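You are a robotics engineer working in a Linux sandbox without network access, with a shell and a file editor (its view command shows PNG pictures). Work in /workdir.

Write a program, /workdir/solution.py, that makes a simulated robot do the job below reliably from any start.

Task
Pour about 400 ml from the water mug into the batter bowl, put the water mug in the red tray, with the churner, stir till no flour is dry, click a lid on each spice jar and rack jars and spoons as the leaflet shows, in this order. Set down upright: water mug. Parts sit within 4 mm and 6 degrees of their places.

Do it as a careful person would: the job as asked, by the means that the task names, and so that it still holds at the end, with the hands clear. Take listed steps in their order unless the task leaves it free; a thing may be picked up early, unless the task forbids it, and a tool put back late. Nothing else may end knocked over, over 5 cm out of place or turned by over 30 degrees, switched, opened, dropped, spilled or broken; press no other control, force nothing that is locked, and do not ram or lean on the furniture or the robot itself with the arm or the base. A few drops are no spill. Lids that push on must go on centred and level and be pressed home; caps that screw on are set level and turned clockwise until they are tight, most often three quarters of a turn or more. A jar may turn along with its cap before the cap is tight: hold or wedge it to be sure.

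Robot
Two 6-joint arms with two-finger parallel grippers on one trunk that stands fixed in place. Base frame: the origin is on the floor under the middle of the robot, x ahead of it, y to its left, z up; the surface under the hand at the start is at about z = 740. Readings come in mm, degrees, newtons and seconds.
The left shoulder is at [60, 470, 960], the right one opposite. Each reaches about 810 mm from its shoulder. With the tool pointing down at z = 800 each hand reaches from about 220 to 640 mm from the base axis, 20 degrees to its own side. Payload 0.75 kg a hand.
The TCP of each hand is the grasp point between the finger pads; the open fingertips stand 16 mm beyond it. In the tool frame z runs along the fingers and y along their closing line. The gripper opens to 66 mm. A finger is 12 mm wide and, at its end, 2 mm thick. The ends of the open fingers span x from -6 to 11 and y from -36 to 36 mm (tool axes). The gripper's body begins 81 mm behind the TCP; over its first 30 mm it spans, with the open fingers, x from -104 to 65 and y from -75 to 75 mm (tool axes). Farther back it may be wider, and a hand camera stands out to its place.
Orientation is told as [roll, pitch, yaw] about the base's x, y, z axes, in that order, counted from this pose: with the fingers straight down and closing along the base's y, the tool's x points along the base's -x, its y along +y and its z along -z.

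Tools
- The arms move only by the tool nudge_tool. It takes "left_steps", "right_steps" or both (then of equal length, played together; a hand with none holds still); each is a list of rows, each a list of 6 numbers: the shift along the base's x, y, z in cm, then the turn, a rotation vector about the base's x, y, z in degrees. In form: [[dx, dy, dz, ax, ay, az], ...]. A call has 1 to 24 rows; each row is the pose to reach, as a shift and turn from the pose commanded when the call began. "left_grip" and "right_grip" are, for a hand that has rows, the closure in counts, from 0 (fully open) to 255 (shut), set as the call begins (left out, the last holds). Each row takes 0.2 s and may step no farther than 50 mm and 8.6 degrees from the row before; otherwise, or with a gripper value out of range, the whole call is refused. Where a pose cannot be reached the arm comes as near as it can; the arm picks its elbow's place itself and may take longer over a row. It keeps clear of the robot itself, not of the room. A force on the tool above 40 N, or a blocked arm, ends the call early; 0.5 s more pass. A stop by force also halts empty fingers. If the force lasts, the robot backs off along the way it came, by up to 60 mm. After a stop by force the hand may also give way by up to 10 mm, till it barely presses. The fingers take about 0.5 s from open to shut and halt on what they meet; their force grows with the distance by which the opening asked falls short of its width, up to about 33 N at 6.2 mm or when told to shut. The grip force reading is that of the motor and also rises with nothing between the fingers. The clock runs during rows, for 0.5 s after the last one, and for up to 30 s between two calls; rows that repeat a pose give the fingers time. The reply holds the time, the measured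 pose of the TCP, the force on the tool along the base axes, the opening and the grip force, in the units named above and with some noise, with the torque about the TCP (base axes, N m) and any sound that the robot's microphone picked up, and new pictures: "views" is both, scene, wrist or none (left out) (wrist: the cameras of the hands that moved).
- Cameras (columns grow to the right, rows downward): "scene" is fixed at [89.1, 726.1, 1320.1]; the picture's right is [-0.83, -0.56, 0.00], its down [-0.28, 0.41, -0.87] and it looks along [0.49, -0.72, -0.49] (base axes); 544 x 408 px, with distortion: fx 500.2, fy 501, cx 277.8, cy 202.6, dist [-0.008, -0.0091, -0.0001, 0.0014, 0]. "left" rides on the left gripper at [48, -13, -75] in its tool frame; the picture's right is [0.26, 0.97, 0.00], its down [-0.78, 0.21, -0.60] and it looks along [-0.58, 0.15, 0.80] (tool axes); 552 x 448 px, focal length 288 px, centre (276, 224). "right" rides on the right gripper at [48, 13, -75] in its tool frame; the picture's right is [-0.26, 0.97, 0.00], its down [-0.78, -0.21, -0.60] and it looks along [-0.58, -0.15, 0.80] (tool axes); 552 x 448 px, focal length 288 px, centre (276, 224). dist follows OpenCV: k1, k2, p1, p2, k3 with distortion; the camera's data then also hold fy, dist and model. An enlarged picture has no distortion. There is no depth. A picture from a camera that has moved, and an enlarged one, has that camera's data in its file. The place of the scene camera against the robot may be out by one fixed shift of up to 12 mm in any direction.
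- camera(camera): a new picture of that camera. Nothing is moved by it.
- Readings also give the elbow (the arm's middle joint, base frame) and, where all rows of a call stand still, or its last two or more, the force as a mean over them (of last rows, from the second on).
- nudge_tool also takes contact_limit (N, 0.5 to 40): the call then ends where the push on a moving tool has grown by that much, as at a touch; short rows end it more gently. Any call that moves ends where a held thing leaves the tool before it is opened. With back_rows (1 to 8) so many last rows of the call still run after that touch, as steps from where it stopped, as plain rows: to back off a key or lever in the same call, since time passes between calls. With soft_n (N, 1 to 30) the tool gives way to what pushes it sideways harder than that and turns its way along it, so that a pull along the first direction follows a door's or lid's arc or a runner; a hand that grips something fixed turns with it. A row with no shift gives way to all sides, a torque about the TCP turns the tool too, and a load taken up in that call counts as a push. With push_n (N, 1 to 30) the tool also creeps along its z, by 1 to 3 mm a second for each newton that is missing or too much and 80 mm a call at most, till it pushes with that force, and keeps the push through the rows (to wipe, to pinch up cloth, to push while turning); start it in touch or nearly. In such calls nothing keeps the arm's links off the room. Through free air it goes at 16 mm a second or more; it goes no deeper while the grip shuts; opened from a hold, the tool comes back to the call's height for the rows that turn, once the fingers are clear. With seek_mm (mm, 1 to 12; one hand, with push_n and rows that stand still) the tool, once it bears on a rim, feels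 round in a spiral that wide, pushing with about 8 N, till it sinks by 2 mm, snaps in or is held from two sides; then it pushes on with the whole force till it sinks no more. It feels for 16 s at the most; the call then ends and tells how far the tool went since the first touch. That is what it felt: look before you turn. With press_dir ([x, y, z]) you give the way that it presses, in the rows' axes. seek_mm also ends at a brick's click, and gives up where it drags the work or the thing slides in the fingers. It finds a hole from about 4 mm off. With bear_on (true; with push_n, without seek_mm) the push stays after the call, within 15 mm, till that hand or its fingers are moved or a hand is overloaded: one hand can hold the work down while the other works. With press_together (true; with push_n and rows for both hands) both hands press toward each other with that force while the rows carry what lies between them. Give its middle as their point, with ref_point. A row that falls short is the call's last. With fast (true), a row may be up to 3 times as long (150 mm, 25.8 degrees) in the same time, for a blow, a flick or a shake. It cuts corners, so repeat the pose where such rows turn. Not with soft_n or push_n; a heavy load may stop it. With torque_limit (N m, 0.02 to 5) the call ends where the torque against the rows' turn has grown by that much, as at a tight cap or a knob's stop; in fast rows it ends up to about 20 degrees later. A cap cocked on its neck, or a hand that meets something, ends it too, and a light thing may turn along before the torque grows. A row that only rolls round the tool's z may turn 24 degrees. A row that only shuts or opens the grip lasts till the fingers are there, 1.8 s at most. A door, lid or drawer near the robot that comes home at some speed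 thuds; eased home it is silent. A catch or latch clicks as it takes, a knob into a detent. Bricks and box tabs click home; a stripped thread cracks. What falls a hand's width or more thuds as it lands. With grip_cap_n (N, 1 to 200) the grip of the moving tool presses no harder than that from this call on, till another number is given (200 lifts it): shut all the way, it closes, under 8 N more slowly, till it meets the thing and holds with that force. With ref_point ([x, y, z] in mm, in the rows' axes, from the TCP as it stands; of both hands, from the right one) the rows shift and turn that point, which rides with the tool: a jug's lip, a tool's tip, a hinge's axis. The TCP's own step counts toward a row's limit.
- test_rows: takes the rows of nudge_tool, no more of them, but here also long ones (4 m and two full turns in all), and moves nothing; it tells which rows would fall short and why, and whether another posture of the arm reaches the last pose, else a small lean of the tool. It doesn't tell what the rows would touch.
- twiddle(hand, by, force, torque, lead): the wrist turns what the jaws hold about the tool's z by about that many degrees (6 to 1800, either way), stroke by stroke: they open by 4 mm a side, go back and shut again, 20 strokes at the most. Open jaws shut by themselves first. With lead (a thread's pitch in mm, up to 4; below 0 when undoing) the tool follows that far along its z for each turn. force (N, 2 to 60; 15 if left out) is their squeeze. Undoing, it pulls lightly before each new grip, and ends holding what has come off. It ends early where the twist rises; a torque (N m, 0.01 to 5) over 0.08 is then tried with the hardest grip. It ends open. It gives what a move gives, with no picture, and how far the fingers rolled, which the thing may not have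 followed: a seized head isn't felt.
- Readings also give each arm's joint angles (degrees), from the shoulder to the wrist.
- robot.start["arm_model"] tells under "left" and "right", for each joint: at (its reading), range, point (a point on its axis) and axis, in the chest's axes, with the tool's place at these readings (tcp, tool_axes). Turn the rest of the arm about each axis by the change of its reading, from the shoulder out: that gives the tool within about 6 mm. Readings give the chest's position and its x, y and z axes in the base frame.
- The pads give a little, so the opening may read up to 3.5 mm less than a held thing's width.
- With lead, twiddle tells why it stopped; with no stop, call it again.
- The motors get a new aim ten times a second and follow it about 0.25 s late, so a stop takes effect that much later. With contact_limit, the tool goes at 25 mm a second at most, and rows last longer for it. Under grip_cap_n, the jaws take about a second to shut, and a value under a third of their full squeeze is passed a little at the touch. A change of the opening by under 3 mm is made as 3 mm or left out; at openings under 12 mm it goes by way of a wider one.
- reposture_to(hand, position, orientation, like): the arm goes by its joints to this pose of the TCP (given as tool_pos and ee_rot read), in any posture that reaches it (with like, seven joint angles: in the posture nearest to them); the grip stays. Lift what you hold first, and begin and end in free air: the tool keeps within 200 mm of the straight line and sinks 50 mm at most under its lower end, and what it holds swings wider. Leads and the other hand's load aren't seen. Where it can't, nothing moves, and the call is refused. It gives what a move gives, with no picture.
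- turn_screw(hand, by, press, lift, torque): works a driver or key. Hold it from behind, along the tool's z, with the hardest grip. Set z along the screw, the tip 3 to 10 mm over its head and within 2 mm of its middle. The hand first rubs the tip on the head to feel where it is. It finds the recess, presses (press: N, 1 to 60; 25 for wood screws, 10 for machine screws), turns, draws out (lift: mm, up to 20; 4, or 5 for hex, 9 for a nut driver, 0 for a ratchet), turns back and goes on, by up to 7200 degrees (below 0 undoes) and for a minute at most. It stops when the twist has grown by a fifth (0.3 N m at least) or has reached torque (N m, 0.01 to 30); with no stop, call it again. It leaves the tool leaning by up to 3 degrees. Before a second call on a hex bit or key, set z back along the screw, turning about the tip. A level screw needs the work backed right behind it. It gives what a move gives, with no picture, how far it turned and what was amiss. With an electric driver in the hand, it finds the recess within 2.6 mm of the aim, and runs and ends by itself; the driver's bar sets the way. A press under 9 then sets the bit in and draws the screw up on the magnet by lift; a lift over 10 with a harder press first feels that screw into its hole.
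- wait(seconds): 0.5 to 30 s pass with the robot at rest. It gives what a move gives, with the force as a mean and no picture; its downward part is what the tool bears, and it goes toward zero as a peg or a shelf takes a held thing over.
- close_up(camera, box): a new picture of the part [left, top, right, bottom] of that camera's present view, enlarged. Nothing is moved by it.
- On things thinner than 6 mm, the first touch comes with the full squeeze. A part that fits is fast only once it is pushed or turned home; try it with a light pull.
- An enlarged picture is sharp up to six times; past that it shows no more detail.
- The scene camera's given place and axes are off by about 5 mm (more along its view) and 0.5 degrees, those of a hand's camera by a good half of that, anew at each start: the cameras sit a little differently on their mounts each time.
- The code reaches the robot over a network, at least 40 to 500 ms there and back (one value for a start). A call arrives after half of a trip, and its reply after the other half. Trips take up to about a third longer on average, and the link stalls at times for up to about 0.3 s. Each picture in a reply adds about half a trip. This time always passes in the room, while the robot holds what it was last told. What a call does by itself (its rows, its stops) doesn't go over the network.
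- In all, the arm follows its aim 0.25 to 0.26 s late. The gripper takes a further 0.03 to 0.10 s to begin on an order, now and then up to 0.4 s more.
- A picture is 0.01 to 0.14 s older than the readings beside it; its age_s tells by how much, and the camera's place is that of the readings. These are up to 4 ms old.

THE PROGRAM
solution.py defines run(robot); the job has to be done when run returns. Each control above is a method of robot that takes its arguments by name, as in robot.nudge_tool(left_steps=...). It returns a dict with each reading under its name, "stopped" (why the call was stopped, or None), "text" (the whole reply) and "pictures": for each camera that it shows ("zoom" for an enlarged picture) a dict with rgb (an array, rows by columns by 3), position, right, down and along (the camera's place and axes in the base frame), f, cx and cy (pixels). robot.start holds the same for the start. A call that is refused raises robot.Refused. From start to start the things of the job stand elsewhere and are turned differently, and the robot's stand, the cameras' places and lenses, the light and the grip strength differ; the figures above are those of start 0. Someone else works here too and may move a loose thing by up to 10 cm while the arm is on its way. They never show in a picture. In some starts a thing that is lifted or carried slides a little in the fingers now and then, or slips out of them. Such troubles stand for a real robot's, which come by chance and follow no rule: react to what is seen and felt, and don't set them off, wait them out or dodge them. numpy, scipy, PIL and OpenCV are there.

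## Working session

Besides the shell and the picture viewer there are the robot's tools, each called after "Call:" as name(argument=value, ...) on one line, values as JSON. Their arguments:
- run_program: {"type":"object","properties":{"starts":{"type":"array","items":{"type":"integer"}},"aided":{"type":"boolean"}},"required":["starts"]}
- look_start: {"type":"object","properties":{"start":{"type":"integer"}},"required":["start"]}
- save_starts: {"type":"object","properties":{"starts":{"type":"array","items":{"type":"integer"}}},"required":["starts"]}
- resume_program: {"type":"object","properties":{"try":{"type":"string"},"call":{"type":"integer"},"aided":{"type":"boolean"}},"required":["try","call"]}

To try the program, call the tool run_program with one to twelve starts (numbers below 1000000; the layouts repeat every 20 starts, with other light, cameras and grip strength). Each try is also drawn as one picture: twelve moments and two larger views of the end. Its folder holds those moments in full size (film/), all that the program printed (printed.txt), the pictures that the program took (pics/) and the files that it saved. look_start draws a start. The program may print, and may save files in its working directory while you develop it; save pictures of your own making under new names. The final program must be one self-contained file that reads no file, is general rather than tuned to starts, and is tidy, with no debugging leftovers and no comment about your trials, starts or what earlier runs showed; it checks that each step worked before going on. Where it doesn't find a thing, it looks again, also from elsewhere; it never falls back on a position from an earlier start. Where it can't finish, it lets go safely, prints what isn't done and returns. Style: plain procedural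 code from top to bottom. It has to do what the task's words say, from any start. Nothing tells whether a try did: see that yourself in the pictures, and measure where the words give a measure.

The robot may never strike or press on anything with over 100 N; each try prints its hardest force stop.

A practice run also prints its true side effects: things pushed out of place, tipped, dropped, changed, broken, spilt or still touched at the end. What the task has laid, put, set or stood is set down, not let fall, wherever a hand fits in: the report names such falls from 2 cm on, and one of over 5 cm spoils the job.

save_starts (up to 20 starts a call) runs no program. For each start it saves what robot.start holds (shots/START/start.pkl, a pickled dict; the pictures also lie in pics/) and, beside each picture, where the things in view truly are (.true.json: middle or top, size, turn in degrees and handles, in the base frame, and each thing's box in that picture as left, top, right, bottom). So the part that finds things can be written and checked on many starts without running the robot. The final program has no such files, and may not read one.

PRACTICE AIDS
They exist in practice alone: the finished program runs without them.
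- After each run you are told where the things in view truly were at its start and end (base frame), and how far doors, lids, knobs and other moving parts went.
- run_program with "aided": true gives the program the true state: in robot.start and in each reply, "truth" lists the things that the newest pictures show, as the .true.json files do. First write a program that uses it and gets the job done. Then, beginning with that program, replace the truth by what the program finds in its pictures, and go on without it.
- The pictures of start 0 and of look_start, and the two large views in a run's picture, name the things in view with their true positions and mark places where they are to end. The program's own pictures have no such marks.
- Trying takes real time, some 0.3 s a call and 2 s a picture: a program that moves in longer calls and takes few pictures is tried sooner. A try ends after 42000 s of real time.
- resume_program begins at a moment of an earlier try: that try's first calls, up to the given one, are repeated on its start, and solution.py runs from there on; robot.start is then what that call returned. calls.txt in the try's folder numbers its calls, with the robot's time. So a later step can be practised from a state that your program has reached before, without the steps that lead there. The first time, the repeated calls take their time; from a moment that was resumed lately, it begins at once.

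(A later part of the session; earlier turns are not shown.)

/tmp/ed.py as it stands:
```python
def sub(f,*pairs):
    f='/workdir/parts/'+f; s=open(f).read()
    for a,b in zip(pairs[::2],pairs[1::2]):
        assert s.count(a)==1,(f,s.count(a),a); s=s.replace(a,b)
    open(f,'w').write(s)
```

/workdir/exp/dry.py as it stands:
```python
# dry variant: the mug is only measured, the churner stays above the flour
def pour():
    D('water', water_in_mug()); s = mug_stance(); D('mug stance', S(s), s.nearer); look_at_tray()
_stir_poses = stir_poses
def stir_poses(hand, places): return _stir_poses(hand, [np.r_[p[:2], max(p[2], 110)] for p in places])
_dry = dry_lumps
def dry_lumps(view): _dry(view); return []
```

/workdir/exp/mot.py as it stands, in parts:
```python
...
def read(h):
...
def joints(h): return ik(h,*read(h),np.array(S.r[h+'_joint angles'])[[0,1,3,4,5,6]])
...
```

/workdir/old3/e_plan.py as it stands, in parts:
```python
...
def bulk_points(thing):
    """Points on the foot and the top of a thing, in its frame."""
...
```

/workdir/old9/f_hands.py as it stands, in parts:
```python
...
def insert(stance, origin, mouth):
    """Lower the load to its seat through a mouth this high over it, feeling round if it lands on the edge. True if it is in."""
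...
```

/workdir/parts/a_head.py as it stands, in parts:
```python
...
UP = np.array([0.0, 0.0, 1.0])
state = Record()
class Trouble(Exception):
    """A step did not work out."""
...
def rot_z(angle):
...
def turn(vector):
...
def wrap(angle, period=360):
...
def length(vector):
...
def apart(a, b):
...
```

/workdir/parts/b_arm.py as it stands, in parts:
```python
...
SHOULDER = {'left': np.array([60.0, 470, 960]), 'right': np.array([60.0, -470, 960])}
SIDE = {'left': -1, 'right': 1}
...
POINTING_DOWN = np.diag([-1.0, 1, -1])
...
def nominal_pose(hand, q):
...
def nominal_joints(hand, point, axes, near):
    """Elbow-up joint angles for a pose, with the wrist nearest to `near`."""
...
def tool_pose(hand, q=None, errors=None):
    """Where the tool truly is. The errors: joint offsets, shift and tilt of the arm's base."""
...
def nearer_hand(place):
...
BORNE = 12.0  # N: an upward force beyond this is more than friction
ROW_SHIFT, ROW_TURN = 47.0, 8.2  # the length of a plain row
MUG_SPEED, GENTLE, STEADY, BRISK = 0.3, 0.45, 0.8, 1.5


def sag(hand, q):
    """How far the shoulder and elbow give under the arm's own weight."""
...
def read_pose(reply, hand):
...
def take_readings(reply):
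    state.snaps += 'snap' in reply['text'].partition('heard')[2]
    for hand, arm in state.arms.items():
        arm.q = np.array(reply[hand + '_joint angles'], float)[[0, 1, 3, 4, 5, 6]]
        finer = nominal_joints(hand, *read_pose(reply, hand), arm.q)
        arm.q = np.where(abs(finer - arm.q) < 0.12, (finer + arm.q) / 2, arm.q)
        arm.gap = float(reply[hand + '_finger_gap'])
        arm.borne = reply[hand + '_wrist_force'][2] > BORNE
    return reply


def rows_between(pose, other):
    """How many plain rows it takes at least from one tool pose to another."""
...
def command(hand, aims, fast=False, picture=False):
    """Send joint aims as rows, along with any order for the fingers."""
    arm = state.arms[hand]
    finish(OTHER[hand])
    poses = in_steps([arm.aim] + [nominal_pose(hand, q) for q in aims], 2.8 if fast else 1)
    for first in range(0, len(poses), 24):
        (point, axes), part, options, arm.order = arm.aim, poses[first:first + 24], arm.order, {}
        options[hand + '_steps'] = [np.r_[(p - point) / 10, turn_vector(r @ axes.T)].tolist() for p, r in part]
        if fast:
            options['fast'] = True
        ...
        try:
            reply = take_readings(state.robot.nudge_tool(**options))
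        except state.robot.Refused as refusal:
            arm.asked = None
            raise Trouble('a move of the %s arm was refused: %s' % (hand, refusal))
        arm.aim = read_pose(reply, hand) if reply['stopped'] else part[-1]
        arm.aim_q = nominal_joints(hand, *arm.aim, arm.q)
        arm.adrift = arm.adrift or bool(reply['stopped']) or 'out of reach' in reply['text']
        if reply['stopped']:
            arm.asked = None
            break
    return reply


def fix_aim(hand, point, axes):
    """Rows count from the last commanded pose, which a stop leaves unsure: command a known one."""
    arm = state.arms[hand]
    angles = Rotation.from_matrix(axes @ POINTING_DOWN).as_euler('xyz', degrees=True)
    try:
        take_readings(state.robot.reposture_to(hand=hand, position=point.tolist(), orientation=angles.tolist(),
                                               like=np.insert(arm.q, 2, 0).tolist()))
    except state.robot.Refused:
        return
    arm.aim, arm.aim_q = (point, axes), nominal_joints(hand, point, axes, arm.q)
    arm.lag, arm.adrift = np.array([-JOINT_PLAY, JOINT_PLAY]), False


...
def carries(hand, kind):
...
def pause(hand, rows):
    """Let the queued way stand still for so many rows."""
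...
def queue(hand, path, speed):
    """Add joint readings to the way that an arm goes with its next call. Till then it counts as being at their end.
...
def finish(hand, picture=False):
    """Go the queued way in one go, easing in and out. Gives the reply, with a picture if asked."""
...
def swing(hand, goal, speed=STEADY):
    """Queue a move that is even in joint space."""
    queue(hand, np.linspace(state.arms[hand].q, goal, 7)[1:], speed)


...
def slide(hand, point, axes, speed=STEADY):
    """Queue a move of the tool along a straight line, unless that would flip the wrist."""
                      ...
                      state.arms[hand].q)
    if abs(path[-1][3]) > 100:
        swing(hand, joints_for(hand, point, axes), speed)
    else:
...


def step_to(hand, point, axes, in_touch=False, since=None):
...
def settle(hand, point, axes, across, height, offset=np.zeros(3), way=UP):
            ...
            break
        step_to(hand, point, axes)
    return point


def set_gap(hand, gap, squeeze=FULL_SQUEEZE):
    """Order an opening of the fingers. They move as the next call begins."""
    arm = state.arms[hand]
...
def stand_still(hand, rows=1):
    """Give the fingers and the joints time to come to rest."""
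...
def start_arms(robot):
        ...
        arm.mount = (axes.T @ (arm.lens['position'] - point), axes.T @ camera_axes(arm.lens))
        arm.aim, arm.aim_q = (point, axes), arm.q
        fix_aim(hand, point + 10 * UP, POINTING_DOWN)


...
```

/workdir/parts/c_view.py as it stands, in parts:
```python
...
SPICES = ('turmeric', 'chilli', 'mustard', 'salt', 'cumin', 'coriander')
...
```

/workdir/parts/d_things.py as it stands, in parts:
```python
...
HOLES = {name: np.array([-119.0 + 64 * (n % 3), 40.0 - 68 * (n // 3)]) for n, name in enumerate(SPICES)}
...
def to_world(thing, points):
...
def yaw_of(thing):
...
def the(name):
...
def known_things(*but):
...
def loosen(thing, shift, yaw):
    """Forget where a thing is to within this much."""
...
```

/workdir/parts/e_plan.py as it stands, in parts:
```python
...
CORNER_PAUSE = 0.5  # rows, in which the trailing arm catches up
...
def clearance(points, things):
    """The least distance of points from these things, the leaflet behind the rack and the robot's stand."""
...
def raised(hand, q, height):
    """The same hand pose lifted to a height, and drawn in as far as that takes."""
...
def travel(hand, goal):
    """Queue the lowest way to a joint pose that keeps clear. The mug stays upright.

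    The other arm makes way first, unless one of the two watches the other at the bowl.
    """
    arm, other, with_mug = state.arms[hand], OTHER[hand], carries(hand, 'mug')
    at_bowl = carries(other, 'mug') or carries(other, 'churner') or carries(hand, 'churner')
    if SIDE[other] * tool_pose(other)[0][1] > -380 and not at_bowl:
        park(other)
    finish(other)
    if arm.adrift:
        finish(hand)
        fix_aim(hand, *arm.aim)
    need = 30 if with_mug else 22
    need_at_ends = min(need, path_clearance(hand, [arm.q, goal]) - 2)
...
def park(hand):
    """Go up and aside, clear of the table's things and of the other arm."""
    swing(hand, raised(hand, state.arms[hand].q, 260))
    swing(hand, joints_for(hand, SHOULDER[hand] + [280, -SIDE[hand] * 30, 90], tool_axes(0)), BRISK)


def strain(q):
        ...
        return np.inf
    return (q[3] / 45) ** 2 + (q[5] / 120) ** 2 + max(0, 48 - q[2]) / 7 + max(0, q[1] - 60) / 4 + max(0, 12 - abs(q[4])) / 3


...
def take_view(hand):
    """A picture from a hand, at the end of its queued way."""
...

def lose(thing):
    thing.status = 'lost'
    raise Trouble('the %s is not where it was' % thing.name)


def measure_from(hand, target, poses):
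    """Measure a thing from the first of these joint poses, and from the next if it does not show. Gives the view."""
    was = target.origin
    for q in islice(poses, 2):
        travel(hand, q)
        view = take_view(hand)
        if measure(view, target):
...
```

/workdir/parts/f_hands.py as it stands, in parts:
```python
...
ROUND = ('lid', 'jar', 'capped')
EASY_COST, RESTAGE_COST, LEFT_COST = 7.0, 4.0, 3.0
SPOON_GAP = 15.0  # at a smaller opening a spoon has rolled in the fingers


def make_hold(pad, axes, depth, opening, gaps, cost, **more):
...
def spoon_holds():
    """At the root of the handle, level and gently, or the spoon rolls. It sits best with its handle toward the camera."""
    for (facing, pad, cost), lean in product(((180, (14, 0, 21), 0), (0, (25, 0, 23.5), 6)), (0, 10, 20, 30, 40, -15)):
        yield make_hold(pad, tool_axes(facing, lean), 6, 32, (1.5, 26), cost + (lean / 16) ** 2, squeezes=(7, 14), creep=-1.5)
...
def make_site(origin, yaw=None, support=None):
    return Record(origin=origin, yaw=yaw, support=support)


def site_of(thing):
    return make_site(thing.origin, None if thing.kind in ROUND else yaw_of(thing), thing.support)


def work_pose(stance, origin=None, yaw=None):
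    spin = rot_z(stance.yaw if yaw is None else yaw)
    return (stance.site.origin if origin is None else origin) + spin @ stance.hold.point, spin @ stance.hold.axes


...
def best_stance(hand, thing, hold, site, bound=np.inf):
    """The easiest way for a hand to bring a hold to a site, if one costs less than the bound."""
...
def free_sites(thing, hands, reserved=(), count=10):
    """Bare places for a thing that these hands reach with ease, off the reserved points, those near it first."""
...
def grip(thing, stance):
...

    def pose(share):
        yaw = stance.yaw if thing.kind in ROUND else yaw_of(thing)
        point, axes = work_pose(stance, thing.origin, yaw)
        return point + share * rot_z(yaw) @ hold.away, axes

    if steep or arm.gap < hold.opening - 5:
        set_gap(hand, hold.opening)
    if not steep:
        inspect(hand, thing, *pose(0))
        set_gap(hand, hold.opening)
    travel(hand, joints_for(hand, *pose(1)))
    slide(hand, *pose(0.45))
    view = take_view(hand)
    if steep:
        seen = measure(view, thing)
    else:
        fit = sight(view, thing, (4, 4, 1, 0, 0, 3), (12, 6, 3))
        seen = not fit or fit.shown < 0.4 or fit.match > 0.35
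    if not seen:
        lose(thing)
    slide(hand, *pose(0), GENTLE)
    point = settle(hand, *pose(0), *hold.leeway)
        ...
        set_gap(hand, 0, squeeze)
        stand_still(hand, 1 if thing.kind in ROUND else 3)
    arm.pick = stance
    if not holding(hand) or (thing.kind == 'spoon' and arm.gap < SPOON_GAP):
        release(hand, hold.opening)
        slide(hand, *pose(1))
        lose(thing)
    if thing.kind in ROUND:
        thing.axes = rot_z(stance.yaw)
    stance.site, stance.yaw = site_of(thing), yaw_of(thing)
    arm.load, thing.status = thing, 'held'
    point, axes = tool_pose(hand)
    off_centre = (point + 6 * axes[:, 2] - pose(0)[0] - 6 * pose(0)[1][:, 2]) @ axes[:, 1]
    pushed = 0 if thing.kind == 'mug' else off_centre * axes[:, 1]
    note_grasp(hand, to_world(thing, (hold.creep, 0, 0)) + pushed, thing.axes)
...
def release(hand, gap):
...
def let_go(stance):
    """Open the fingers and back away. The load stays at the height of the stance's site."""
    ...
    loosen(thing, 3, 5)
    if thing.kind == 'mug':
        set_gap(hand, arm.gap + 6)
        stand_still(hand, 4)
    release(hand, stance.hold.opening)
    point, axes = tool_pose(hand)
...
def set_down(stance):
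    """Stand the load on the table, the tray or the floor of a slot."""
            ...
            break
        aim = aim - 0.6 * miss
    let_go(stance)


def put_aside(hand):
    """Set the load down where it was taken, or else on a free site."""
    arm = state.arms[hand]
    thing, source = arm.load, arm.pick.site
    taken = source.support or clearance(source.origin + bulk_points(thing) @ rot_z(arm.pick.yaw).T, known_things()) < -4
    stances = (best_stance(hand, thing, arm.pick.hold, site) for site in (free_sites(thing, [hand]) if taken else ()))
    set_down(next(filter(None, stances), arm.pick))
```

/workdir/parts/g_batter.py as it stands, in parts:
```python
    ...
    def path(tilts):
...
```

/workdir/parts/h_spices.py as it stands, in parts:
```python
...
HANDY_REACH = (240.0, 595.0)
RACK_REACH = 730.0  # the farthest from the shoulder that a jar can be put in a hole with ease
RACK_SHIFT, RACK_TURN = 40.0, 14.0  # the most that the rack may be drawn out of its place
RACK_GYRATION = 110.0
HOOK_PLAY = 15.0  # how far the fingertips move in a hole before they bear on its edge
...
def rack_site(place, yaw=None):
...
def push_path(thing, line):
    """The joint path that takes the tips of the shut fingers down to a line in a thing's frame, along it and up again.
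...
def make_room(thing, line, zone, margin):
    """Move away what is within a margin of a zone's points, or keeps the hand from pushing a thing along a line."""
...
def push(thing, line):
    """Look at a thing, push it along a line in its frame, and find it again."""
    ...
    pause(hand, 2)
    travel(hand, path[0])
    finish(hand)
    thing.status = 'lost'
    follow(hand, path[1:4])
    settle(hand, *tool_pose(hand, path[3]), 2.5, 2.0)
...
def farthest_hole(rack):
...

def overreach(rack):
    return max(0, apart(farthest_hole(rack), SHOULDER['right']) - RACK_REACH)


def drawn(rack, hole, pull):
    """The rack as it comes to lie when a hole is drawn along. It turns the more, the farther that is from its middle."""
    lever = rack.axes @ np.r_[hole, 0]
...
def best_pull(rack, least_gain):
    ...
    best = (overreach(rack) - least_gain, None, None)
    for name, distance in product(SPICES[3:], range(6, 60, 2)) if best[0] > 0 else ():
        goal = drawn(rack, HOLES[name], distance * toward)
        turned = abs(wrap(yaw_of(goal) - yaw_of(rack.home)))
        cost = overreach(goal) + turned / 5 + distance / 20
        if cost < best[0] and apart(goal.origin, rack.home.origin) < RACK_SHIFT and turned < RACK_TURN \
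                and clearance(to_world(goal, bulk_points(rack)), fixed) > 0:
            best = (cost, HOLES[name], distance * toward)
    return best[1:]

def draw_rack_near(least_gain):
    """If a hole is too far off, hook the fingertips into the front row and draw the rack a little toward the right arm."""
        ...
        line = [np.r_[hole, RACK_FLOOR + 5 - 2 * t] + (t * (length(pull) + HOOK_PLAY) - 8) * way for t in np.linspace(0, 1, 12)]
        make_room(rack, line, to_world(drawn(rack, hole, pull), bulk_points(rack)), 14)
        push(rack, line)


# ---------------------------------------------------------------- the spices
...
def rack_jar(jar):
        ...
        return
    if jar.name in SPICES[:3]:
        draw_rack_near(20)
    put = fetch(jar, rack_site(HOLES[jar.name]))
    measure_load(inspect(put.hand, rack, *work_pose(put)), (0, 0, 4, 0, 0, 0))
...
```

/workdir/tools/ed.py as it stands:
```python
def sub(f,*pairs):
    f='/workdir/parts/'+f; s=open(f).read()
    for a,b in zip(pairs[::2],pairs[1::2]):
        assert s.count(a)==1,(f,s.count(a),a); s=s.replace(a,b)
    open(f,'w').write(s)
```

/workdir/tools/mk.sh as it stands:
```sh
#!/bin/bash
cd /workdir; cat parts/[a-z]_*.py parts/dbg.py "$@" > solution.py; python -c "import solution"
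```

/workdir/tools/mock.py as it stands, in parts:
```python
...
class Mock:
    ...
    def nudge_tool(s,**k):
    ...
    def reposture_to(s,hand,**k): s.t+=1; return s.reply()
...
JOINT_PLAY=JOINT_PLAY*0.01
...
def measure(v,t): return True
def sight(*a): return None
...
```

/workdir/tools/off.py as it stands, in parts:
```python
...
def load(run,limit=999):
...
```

```bash
cd /workdir
cat > /tmp/e1.py <<'E'
exec(open('/workdir/tools/ed.py').read())
sub('b_arm.py',
"MUG_SPEED, GENTLE, STEADY, BRISK = 0.3, 0.45, 0.8, 1.5\n",
"MUG_SPEED, GENTLE, STEADY, BRISK = 0.3, 0.45, 0.8, 1.35\nSTRAIGHT_WRIST = 11.0  # rows cannot be trusted where the wrist is bent by less than this\n",
"""        arm.borne = reply[hand + '_wrist_force'][2] > BORNE
    return reply
""",
"""        arm.borne = reply[hand + '_wrist_force'][2] > BORNE
        if reply.get('stopped'):
            arm.aim, arm.aim_q, arm.asked, arm.adrift = read_pose(reply, hand), arm.q, None, True
    return reply
""",
"""        try:
            reply = take_readings(state.robot.nudge_tool(**options))
        except state.robot.Refused as refusal:
            arm.asked = None
            raise Trouble('a move of the %s arm was refused: %s' % (hand, refusal))
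        arm.aim = read_pose(reply, hand) if reply['stopped'] else part[-1]
        arm.aim_q = nominal_joints(hand, *arm.aim, arm.q)
        arm.adrift = arm.adrift or bool(reply['stopped']) or 'out of reach' in reply['text']
        if reply['stopped']:
            arm.asked = None
            break
    return reply
""",
"""        try:
            reply = take_readings(state.robot.nudge_tool(**options))
        except state.robot.Refused as refusal:
            arm.asked = None
            raise Trouble('a move of the %s arm was refused: %s' % (hand, refusal))
        if reply['stopped']:
            break
        arm.aim, arm.aim_q = part[-1], nominal_joints(hand, *part[-1], arm.q)
        arm.adrift = arm.adrift or 'out of reach' in reply['text']
    return reply
""",
'''def fix_aim(hand, point, axes):
    """Rows count from the last commanded pose, which a stop leaves unsure: command a known one."""
    arm = state.arms[hand]
    angles = Rotation.from_matrix(axes @ POINTING_DOWN).as_euler('xyz', degrees=True)
    try:
        take_readings(state.robot.reposture_to(hand=hand, position=point.tolist(), orientation=angles.tolist(),
                                               like=np.insert(arm.q, 2, 0).tolist()))
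    except state.robot.Refused:
        return
    arm.aim, arm.aim_q = (point, axes), nominal_joints(hand, point, axes, arm.q)
    arm.lag, arm.adrift = np.array([-JOINT_PLAY, JOINT_PLAY]), False
''',
'''def go_by_joints(hand, q):
    """Command joint readings outright, if the robot agrees. Rows count from the last commanded pose, which is then known."""
    arm = state.arms[hand]
    for either in SIDE:
        finish(either)
    point, axes = nominal_pose(hand, q - sag(hand, q))
    angles = Rotation.from_matrix(axes @ POINTING_DOWN).as_euler('xyz', degrees=True)
    try:
        reply = take_readings(state.robot.reposture_to(hand=hand, position=point.tolist(), orientation=angles.tolist(),
                                                       like=np.insert(q, 2, 0).tolist()))
    except state.robot.Refused:
        return
    if reply['stopped']:
        raise Trouble('the %s arm was stopped: %s' % (hand, reply['stopped']))
    if arm.adrift:
        arm.lag = np.array([-JOINT_PLAY, JOINT_PLAY])
    arm.aim, arm.aim_q, arm.adrift = (point, axes), nominal_joints(hand, point, axes, arm.q), False
''',
'''    """Queue a move that is even in joint space."""
    queue(hand, np.linspace(state.arms[hand].q, goal, 7)[1:], speed)
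''',
'''    """Queue a move that is even in joint space. Through the straight wrist the arm has to go by its joints."""
    arm = state.arms[hand]
    if arm.q[4] * goal[4] < 0 and not carries(hand, 'mug'):
        shares = np.clip((abs(arm.q[4]) + np.array([-1, 1]) * STRAIGHT_WRIST) / abs(goal[4] - arm.q[4]), 0, 1)
        before, after = arm.q + shares[:, None] * (goal - arm.q)
        if shares[0]:
            queue(hand, np.linspace(arm.q, before, 7)[1:], speed)
        go_by_joints(hand, after)
    queue(hand, np.linspace(arm.q, goal, 7)[1:], speed)
''',
"""        step_to(hand, point, axes)
    return point
""",
"""        step_to(hand, point, axes)
    if length(miss) > 12:
        arm.adrift = True
        raise Trouble('the %s hand does not get to its place' % hand)
    return point
""",
"""        arm.aim, arm.aim_q = (point, axes), arm.q
        fix_aim(hand, point + 10 * UP, POINTING_DOWN)
""",
"""        arm.aim, arm.aim_q = (point, axes), arm.q
        go_by_joints(hand, arm.q)
""")
sub('e_plan.py',
"""    at_bowl = carries(other, 'mug') or carries(other, 'churner') or carries(hand, 'churner')
    if SIDE[other] * tool_pose(other)[0][1] > -380 and not at_bowl:
        park(other)
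    finish(other)
    if arm.adrift:
        finish(hand)
        fix_aim(hand, *arm.aim)
""",
"""    if SIDE[other] * tool_pose(other)[0][1] > -380 and not (carries(other, 'mug') or carries(other, 'churner')):
        park(other)
    finish(other)
    if arm.adrift:
        go_by_joints(hand, arm.q)
""",
"    The other arm makes way first, unless one of the two watches the other at the bowl.\n",
"    The other arm makes way first, unless it is to be watched at the bowl.\n",
"""    swing(hand, raised(hand, state.arms[hand].q, 260))
""",
"""    swing(hand, raised(hand, state.arms[hand].q, 260))
    pause(hand, CORNER_PAUSE)
""",
"""    return (q[3] / 45) ** 2 + (q[5] / 120) ** 2 + max(0, 48 - q[2]) / 7 + max(0, q[1] - 60) / 4 + max(0, 12 - abs(q[4])) / 3
""",
"""    return (q[3] / 45) ** 2 + (q[5] / 120) ** 2 + max(0, 48 - q[2]) / 7 + max(0, q[1] - 60) / 4 \\
        + max(0, 12 - abs(q[4])) / 3 + 1.5 * (q[4] < 0)
""",
'''def lose(thing):
    thing.status = 'lost'
    raise Trouble('the %s is not where it was' % thing.name)
''',
'''def lose(thing):
    thing.status = 'lost'
    raise Trouble('the %s is not where it was' % thing.name)


def last_look(hand, thing):
    """Make sure that a thing has not been taken away while the hand came."""
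    fit = sight(take_view(hand), thing, (4, 4, 1, 0, 0, 3), (12, 6, 3))
    if fit and fit.shown > (0.12 if thing.kind == 'rack' else 0.4) and fit.match < (0.5 if thing.kind == 'rack' else 0.08):
        lose(thing)
''')
sub('f_hands.py',
"""    view = take_view(hand)
    if steep:
        seen = measure(view, thing)
    else:
        fit = sight(view, thing, (4, 4, 1, 0, 0, 3), (12, 6, 3))
        seen = not fit or fit.shown < 0.4 or fit.match > 0.35
    if not seen:
        lose(thing)
""",
"""    if not steep:
        last_look(hand, thing)
    elif not measure(take_view(hand), thing):
        lose(thing)
""",
"""    def pose(share):
        yaw = stance.yaw if thing.kind in ROUND else yaw_of(thing)
        point, axes = work_pose(stance, thing.origin, yaw)
        return point + share * rot_z(yaw) @ hold.away, axes
""",
"""    def pose(share):
        stance.site = site_of(thing)
        stance.yaw = stance.yaw if thing.kind in ROUND else stance.site.yaw
        point, axes = work_pose(stance)
        return point + share * rot_z(stance.yaw) @ hold.away, axes
""",
"""        stand_still(hand, 1 if thing.kind in ROUND else 3)
""",
"""        stand_still(hand, 1 if thing.kind in ROUND else 5 if squeeze < 8 else 3)
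""",
"""        release(hand, hold.opening)
        slide(hand, *pose(1))
        lose(thing)
    if thing.kind in ROUND:
        thing.axes = rot_z(stance.yaw)
    stance.site, stance.yaw = site_of(thing), yaw_of(thing)
    arm.load, thing.status = thing, 'held'
    point, axes = tool_pose(hand)
    off_centre = (point + 6 * axes[:, 2] - pose(0)[0] - 6 * pose(0)[1][:, 2]) @ axes[:, 1]
""",
"""        release(hand, hold.opening)
        slide(hand, *pose(1))
        loosen(thing, 8, 15)
        raise Trouble('the fingers do not hold the %s' % thing.name)
    (point, axes), wanted = tool_pose(hand), work_pose(stance)
    arm.load, thing.status, thing.origin, thing.axes = thing, 'held', stance.site.origin, rot_z(stance.yaw)
    off_centre = (point + 6 * axes[:, 2] - wanted[0] - 6 * wanted[1][:, 2]) @ axes[:, 1]
""",
"""    return Record(origin=origin, yaw=yaw, support=support)


def site_of(thing):
    return make_site(thing.origin, None if thing.kind in ROUND else yaw_of(thing), thing.support)


def work_pose(stance, origin=None, yaw=None):
    spin = rot_z(stance.yaw if yaw is None else yaw)
    return (stance.site.origin if origin is None else origin) + spin @ stance.hold.point, spin @ stance.hold.axes
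""",
'''    return Record(origin=origin, yaw=yaw, support=support, tries=0)


def site_of(thing):
    """Where a thing stands. A spoon that lies a little askew in a slot counts as straight, since the fingers turn it so."""
    if thing.kind == 'spoon' and thing.support:
        skew, root = wrap(yaw_of(thing.support) - 90 - yaw_of(thing)), to_world(thing, (SPOON_ROOT, 0, 0))
        if abs(skew) < 13:
            return make_site(root + rot_z(skew) @ (thing.origin - root), yaw_of(thing) + skew, thing.support)
    return make_site(thing.origin, None if thing.kind in ROUND else yaw_of(thing), thing.support)


def work_pose(stance):
    spin = rot_z(stance.yaw)
    return stance.site.origin + spin @ stance.hold.point, spin @ stance.hold.axes
''',
"SPOON_GAP = 15.0  # at a smaller opening a spoon has rolled in the fingers\n",
"SPOON_GAP = 15.0  # at a smaller opening a spoon has rolled in the fingers\nSPOON_ROOT = 14.0  # the x at which its handle begins\n",
"product(((180, (14, 0, 21), 0), (0, (25, 0, 23.5), 6)),", "product(((180, (SPOON_ROOT, 0, 21), 0), (0, (25, 0, 23.5), 6)),",
"""    if thing.kind == 'mug':
        set_gap(hand, arm.gap + 6)
        stand_still(hand, 4)
""",
"""    if thing.kind in ('mug', 'spoon'):
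        set_gap(hand, arm.gap + 6)
        stand_still(hand, 4 if thing.kind == 'mug' else 1)
""",
"""        aim = aim - 0.6 * miss
    let_go(stance)
""",
"""        aim = aim - 0.6 * miss
    if height > 14:
        raise Trouble('the %s does not come down' % state.arms[stance.hand].load.name)
    let_go(stance)
""",
'''    """Set the load down where it was taken, or else on a free site."""
    arm = state.arms[hand]
    thing, source = arm.load, arm.pick.site
    taken = source.support or clearance(source.origin + bulk_points(thing) @ rot_z(arm.pick.yaw).T, known_things()) < -4
    stances = (best_stance(hand, thing, arm.pick.hold, site) for site in (free_sites(thing, [hand]) if taken else ()))
    set_down(next(filter(None, stances), arm.pick))
''',
'''    """Set the load down where it was taken. If that place is not free, or has failed twice, take the free sites in turn."""
    arm = state.arms[hand]
    thing, source = arm.load, arm.pick.site
    source.tries += 1
    taken = source.support or clearance(source.origin + bulk_points(thing) @ rot_z(arm.pick.yaw).T, known_things()) < -4
    sites = free_sites(thing, [hand])[source.tries // 3:] if taken or source.tries > 2 else ()
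    set_down(next(filter(None, (best_stance(hand, thing, arm.pick.hold, site) for site in sites)), arm.pick))
''')
sub('h_spices.py',
"""    travel(hand, path[0])
    finish(hand)
    thing.status = 'lost'
""",
"""    travel(hand, path[0])
    last_look(hand, thing)
    thing.status = 'lost'
""",
"""RACK_REACH = 730.0  # the farthest from the shoulder that a jar can be put in a hole with ease
RACK_SHIFT, RACK_TURN = 40.0, 14.0  # the most that the rack may be drawn out of its place
""",
"""RACK_REACH, LAST_REACH = 730.0, 750.0  # how far from the shoulder a jar can be put in a hole: with ease, and at all
RACK_SHIFT, RACK_TURN = 40.0, 14.0  # how far the rack may be drawn out of its place, unless a hole is beyond reach
""",
'''def overreach(rack):
    return max(0, apart(farthest_hole(rack), SHOULDER['right']) - RACK_REACH)
''',
'''def overreach(rack):
    """How hard the holes are to reach: by how much the right hand has to stretch, and far more if one is beyond both hands."""
    holes = [to_world(rack, np.r_[hole, 0]) for hole in HOLES.values()]
    beyond = any(apart(hole, SHOULDER[nearer_hand(hole)]) > LAST_REACH for hole in holes)
    return max(0, apart(farthest_hole(rack), SHOULDER['right']) - RACK_REACH) + 200 * beyond
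''',
"""    for name, distance in product(SPICES[3:], range(6, 60, 2)) if best[0] > 0 else ():
        goal = drawn(rack, HOLES[name], distance * toward)
        turned = abs(wrap(yaw_of(goal) - yaw_of(rack.home)))
        cost = overreach(goal) + turned / 5 + distance / 20
        if cost < best[0] and apart(goal.origin, rack.home.origin) < RACK_SHIFT and turned < RACK_TURN \\
                and clearance(to_world(goal, bulk_points(rack)), fixed) > 0:
            best = (cost, HOLES[name], distance * toward)
""",
"""    hooks = [HOLES[name] for name in SPICES[3:] if the(name).support is not rack
             and apart(rack_site(HOLES[name]).origin, SHOULDER[nearer_hand(rack.origin)]) < RACK_REACH + 5]
    for hole, distance in product(hooks, range(6, 130, 2)) if best[0] > 0 else ():
        goal = drawn(rack, hole, distance * toward)
        shift, turned = apart(goal.origin, rack.home.origin), abs(wrap(yaw_of(goal) - yaw_of(rack.home)))
        cost = overreach(goal) + turned / 5 + distance / 20 + (100 + shift) * (shift > RACK_SHIFT or turned > RACK_TURN)
        if cost < best[0] and clearance(to_world(goal, bulk_points(rack)), fixed) > 0:
            best = (cost, hole, distance * toward)
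""",
"""        make_room(rack, line, to_world(drawn(rack, hole, pull), bulk_points(rack)), 14)
        push(rack, line)
""",
"""        make_room(rack, line, to_world(drawn(rack, hole, pull), bulk_points(rack)), 14)
        if push_path(rack, line):
            push(rack, line)
""",
"""    if jar.name in SPICES[:3]:
        draw_rack_near(20)
""",
"""    if apart(rack_site(HOLES[jar.name]).origin, SHOULDER['right']) > LAST_REACH:
        draw_rack_near(15)
""")
E
python /tmp/e1.py; grep -n "work_pose(.*,.*)" parts/*.py | grep -v "\*work_pose(stance))\|work_pose(put))" | head; grep -n "fix_aim" parts/*.py tools/*.py exp/dry.py; cat tools/mock.py
```

```text
parts/dbg.py:35:def S(s): return '%s tilt%d sw%d c%.1f r%d' % (s.hand[0], np.degrees(np.arccos(-s.hold.axes[2, 2])) + .5, wrap(forward(work_pose(s)[1]) - azimuth_to(s.hand, s.site.origin)), s.cost, apart(s.site.origin, SHOULDER[s.hand]))
parts/g_batter.py:117:        swerve = abs(wrap(forward(work_pose(pick)[1]) - azimuth_to(pick.hand, mug.origin)))
# ideal-arm mock with stubbed vision: catches errors, counts rows/calls/cpu per phase.  mock.py [-v] layouts...
exec(open('/workdir/tools/full.py').read())
import collections, cProfile, pstats
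V='-v' in sys.argv; PROF='-p' in sys.argv; args=[int(a) for a in sys.argv[1:] if a[0]!='-']
class Mock:
    class Refused(Exception): pass
    def __init__(s): s.pose={h:a.aim for h,a in state.arms.items()}; s.gap={h:66. for h in SIDE}; s.t=0; s.calls=0; s.rows=0; s.minroom=99; s.q={h:a.q for h,a in state.arms.items()}; s.snap=False
    def reply(s):
        r=dict(text='heard: snap' if s.snap else '',stopped=None,pictures=dict(left=None,right=None)); s.snap=False
        for h,a in state.arms.items():
            q=nominal_joints(h,*s.pose[h],s.q[h]); q=q+sag(h,q); s.q[h]=q; p,R=nominal_pose(h,q)
            r.update({h+'_joint angles':np.insert(q,2,0),h+'_tool_pos':p,h+'_ee_rot':Rotation.from_matrix(R@POINTING_DOWN).as_euler('xyz',degrees=True),h+'_finger_gap':s.gap[h],h+'_wrist_force':[0,0,0]})
        return r
    def nudge_tool(s,**k):
        h='left' if 'left_steps' in k else 'right'; rows=np.array(k[h+'_steps']); assert 0<len(rows)<=24; p,R=s.pose[h]; m=3 if k.get('fast') else 1; last=(p,R)
        for row in rows:
            now=(p+10*row[:3],turn(row[3:])@R); assert length(now[0]-last[0])<50*m and length(turn_vector(now[1]@last[1].T))<8.6*m; last=now
        s.pose[h]=last; s.t+=.2*len(rows)+.7; s.calls+=1; s.rows+=len(rows)
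        if h+'_grip' in k:
            g=66*(1-k[h+'_grip']/255); s.t+=.25
            s.gap[h]={'lid':47,'capped':47,'jar':41,'spoon':17,'churner':14,'mug':5}[s.want.kind] if g==0 and s.want else g
        if V: _print('   ',h[0],len(rows),'fast' if m>1 else '',k.get(h+'_grip',''),k.get('views',''),(last[0]-[0,0,740]).round())
        return s.reply()
    def reposture_to(s,hand,**k): s.t+=1; return s.reply()
    want=None
JOINT_PLAY=JOINT_PLAY*0.01
def make_view(hand,p): a=state.arms[hand]; return blank_view(hand,a.q,a.lens)
def measure(v,t): return True
def sight(*a): return None
def enlarge(v,*a): return v
def dry_lumps(v): return []
def water_line(v,m): return (10 if state.pours else 103),1
def survey(): pass
_grip=grip
def grip(t,s): state.robot.want=t; o.append('%s:%s'%(t.name[:3]+t.name[-1],S(s).replace(' ','').replace('tilt',''))); _grip(t,s); state.robot.want=None
def bear_down(h,p,a,f): state.robot.snap=True; step_to(h,p,a); state.robot.t+=.8
_push=push
def push(t,line):
    if t.kind=='rack':
        hole=min(HOLES.values(),key=lambda h:apart(h,line[0])); way=unit((line[-1]-line[0])*[1,1,0]); pull=(apart(line[-1],line[0])-HOOK_PLAY)*way@t.axes.T; g=drawn(t,hole,pull); new=g.origin,g.axes
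    elif len(line)!=12:
        way=unit((line[-1]-line[0])*[1,1,0])@t.axes.T; A=rot_z(heading(way)+180-15); new=to_world(t,(-32,0,0))+90*way+A@[32,0,0],A
    else:
        e=heading(line[1]-SPOON_HEEL)-heading(line[0]-SPOON_HEEL); angle=round(e*11-24*np.sign(e)); foot=to_world(t,SPOON_HEEL); new=foot+rot_z(angle)@(t.origin-foot),rot_z(angle)@t.axes
    state.moved=(t,new); o.append('PUSH'+t.name[0]+t.name[-1]); _push(t,line)
def find_lost():
    if state.moved: t,(t.origin,t.axes)=state.moved; t.status='known'; state.moved=None; finish('left'); finish('right')
def start_arms(r): pass
def list_things(): pass
_print=print
def print(*a): o.append('!!'+a[0])
_attempt=attempt
def attempt(w,*a):
    R=state.robot; t,c,n,r=R.t,time.process_time(),R.calls,R.rows
    if V: _print('==',w)
    key=w.split()[0]+('spoon' if w.startswith('rack spoon') else 'churner' if 'churner' in w else '')
    slow=key in('close','rack','rackspoon','putchurner','take')
    if key=='stir': o.append('\n  ||')
    if PROF and slow: P.enable()
    x=_attempt(w,*a)
    if PROF: P.disable()
    if slow: T[key]+=np.array([R.t-t,R.calls-n,R.rows-r,time.process_time()-c])
    return x
P=cProfile.Profile(); _run=run
for L in args or sorted(RUNS):
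    surveyed(RUNS[L]); leaf=state.leaflet; o=[]; T=collections.defaultdict(lambda:np.zeros(4)); state.moved=None
    for a in state.arms.values(): a.way,a.order,a.asked,a.lag,a.borne=[],{},None,np.zeros((2,6)),False
    def survey(): state.leaflet=leaf
    state.robot=Mock(); _run(state.robot)
    s=' '.join(o); pre,post=s.split('||')
    _print(L,pre if '-a' in sys.argv else ' '.join(x if x[0] in'!P' or ':' not in x else x.split(':')[0]+x.split(':')[1][0] for x in pre.split()),'||',post if '-a' in sys.argv else ' '.join(x for x in post.split() if ':r' not in x),'n%d'%post.count(':'),{k:v.round().astype(int).tolist() for k,v in T.items()} if '-t' in sys.argv else '',sum(T.values()).round(),flush=True)
if PROF: pstats.Stats(P).sort_stats('cumulative').print_stats(22)
```

```bash
cd /workdir; cat > /tmp/e2.py <<'E'
exec(open('/workdir/tools/ed.py').read())
sub('b_arm.py',
"    if abs(path[-1][3]) > 100:\n", "    if abs(path[-1][3]) > 100 or path[-1][4] * state.arms[hand].q[4] < 0:\n")
s=open('/workdir/tools/mock.py').read()
s=s.replace("def reposture_to(s,hand,**k): s.t+=1; return s.reply()","def reposture_to(s,hand,position,orientation,like): s.t+=1.5; o.append('X'); s.pose[hand]=(np.array(position),Rotation.from_euler('xyz',orientation,degrees=True).as_matrix()@POINTING_DOWN); s.q[hand]=np.delete(like,2); return s.reply()")
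open('/workdir/tools/mock.py','w').write(s)
E
python /tmp/e2.py; (python tools/mock.py 0 1 2 3 4 5 6 7 8 9 > /tmp/m1.txt 2>&1 &  python tools/mock.py 10 11 12 13 14 15 16 17 18 19 > /tmp/m2.txt 2>&1; wait); cat /tmp/m1.txt /tmp/m2.txt | cut -c1-260
```

```text
0 muggl muggl lid4r lid5l lid6r saltr PUSHrk PUSHs1 saltr PUSHs2 || chur:l0sw-51c0.1r517 X X X X X X PUSHs2 !!All done. n15  [248. 131. 669.   4.]
1 muggl muggl cumnr turcr || chur:l15sw-44c0.2r532 X X X X !!All done. n15  [230. 123. 627.   2.]
2 muggl X X muggl lid3r lid5r lid6r PUSHrk corrl cumnr X X chiil || chur:l8sw-48c0.1r540 X X X X X X !!All done. n15  [241. 127. 655.   3.]
3 muggl muggl lid4l turcr cumnr spo2r PUSHrk PUSHs1 corrl musdr chiil turcr || chur:l0sw-57c0.2r415 X X X X X X !!All done. n15  [235. 127. 622.   3.]
4 muggl muggl PUSHrk PUSHs1 turcr || chur:l0sw-46c0.3r478 X X X X X X !!All done. n15  [235. 126. 625.   2.]
5 muggl muggl turcr PUSHs1 chiir || chur:l0sw-30c0.1r463 X X X X X X !!All done. n15  [232. 127. 608.   3.]
6 muggl muggl saltr PUSHrk corrl chiir turcr || chur:l0sw-47c0.1r490 X X X X X X PUSHs2 PUSHs2 !!All done. n15  [253. 135. 681.   5.]
7 muggl muggl lid6r PUSHs1 || chur:l0sw-39c0.1r466 X X X X !!All done. n15  [230. 125. 620.   2.]
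8 muggl muggl lid6r PUSHrk musdr chiil || chur:l0sw-44c0.1r455 X X X X X X !!All done. n15  [236. 127. 631.   3.]
9 muggl muggl chiir PUSHrk PUSHs2 turcr || chur:l0sw-51c0.2r435 X X X X X X !!All done. n15  [236. 127. 631.   3.]
10 muggl muggl lid6r || chur:l0sw-30c0.1r468 X X !!All done. n15  [229. 121. 643.   2.]
11 muggl muggl lid3r lid4l spo2r musdr PUSHrk PUSHs1 corrr chiil || chur:l0sw-61c0.2r395 X X X X !!All done. n15  [229. 125. 618.   3.]
12 muggl muggl lid2l spo1r PUSHrk PUSHs2 cumnr saltr || chur:l0sw-51c0.2r439 X X X X X X !!All done. n15  [236. 127. 631.   3.]
13 muggl muggl PUSHrk PUSHs1 chiir turcr || chur:l0sw-51c0.2r494 X X X X X X !!All done. n15  [240. 127. 650.   3.]
14 muggl muggl PUSHs2 corrr chiir X X || chur:l0sw-46c0.1r461 X X X X X X !!All done. n15  [238. 127. 641.   3.]
15 muggl muggl lid1l lid5r PUSHrk corrr saltr turcr || chur:l0sw-65c0.2r424 X X X X X X !!All done. n15  [239. 127. 644.   3.]
16 muggl muggl lid6r PUSHs1 turcr || chur:l0sw-28c0.1r493 X X !!All done. n15  [224. 121. 620.   2.]
17 muggl muggl lid4l cumnr PUSHs1 corrr chiir || chur:l8sw-49c0.1r510 X X X X !!All done. n15  [233. 124. 637.   2.]
18 muggl muggl PUSHrk PUSHs2 || chur:l8sw-46c0.1r502 X X X X !!All done. n15  [228. 125. 609.   3.]
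19 muggl muggl lid6r saltr PUSHrk corrl || chur:l0sw-53c0.2r463 X X X X X X X X !!All done. n15  [243. 129. 640.   3.]
```

```bash
cd /workdir; cat > /tmp/e3.py <<'E'
exec(open('/workdir/tools/ed.py').read())
sub('e_plan.py',
"""max(0, q[1] - 60) / 4 \\
        + max(0, 12 - abs(q[4])) / 3 + 1.5 * (q[4] < 0)
""", """max(0, q[1] - 60) / 4 + max(0, 12 - abs(q[4])) / 3
""")
E
python /tmp/e3.py; python tools/mock.py 0 6 12 | cut -c1-220; tools/mk.sh exp/dry.py
```

```text
0 muggl muggl lid4r lid5l lid6r saltr PUSHrk PUSHs1 saltr PUSHs2 || chur:l0sw-51c0.1r517 X X X X X X PUSHs2 !!All done. n15  [248. 131. 669.   3.]
6 muggl muggl saltr PUSHrk corrl chiir turcr || chur:l0sw-47c0.1r490 X X X X X X PUSHs2 PUSHs2 !!All done. n15  [253. 135. 681.   4.]
12 muggl muggl lid2l spo1r PUSHrk PUSHs2 cumnr saltr || chur:l0sw-51c0.2r439 X X X X X X X X !!All done. n15  [242. 129. 638.   3.]
```

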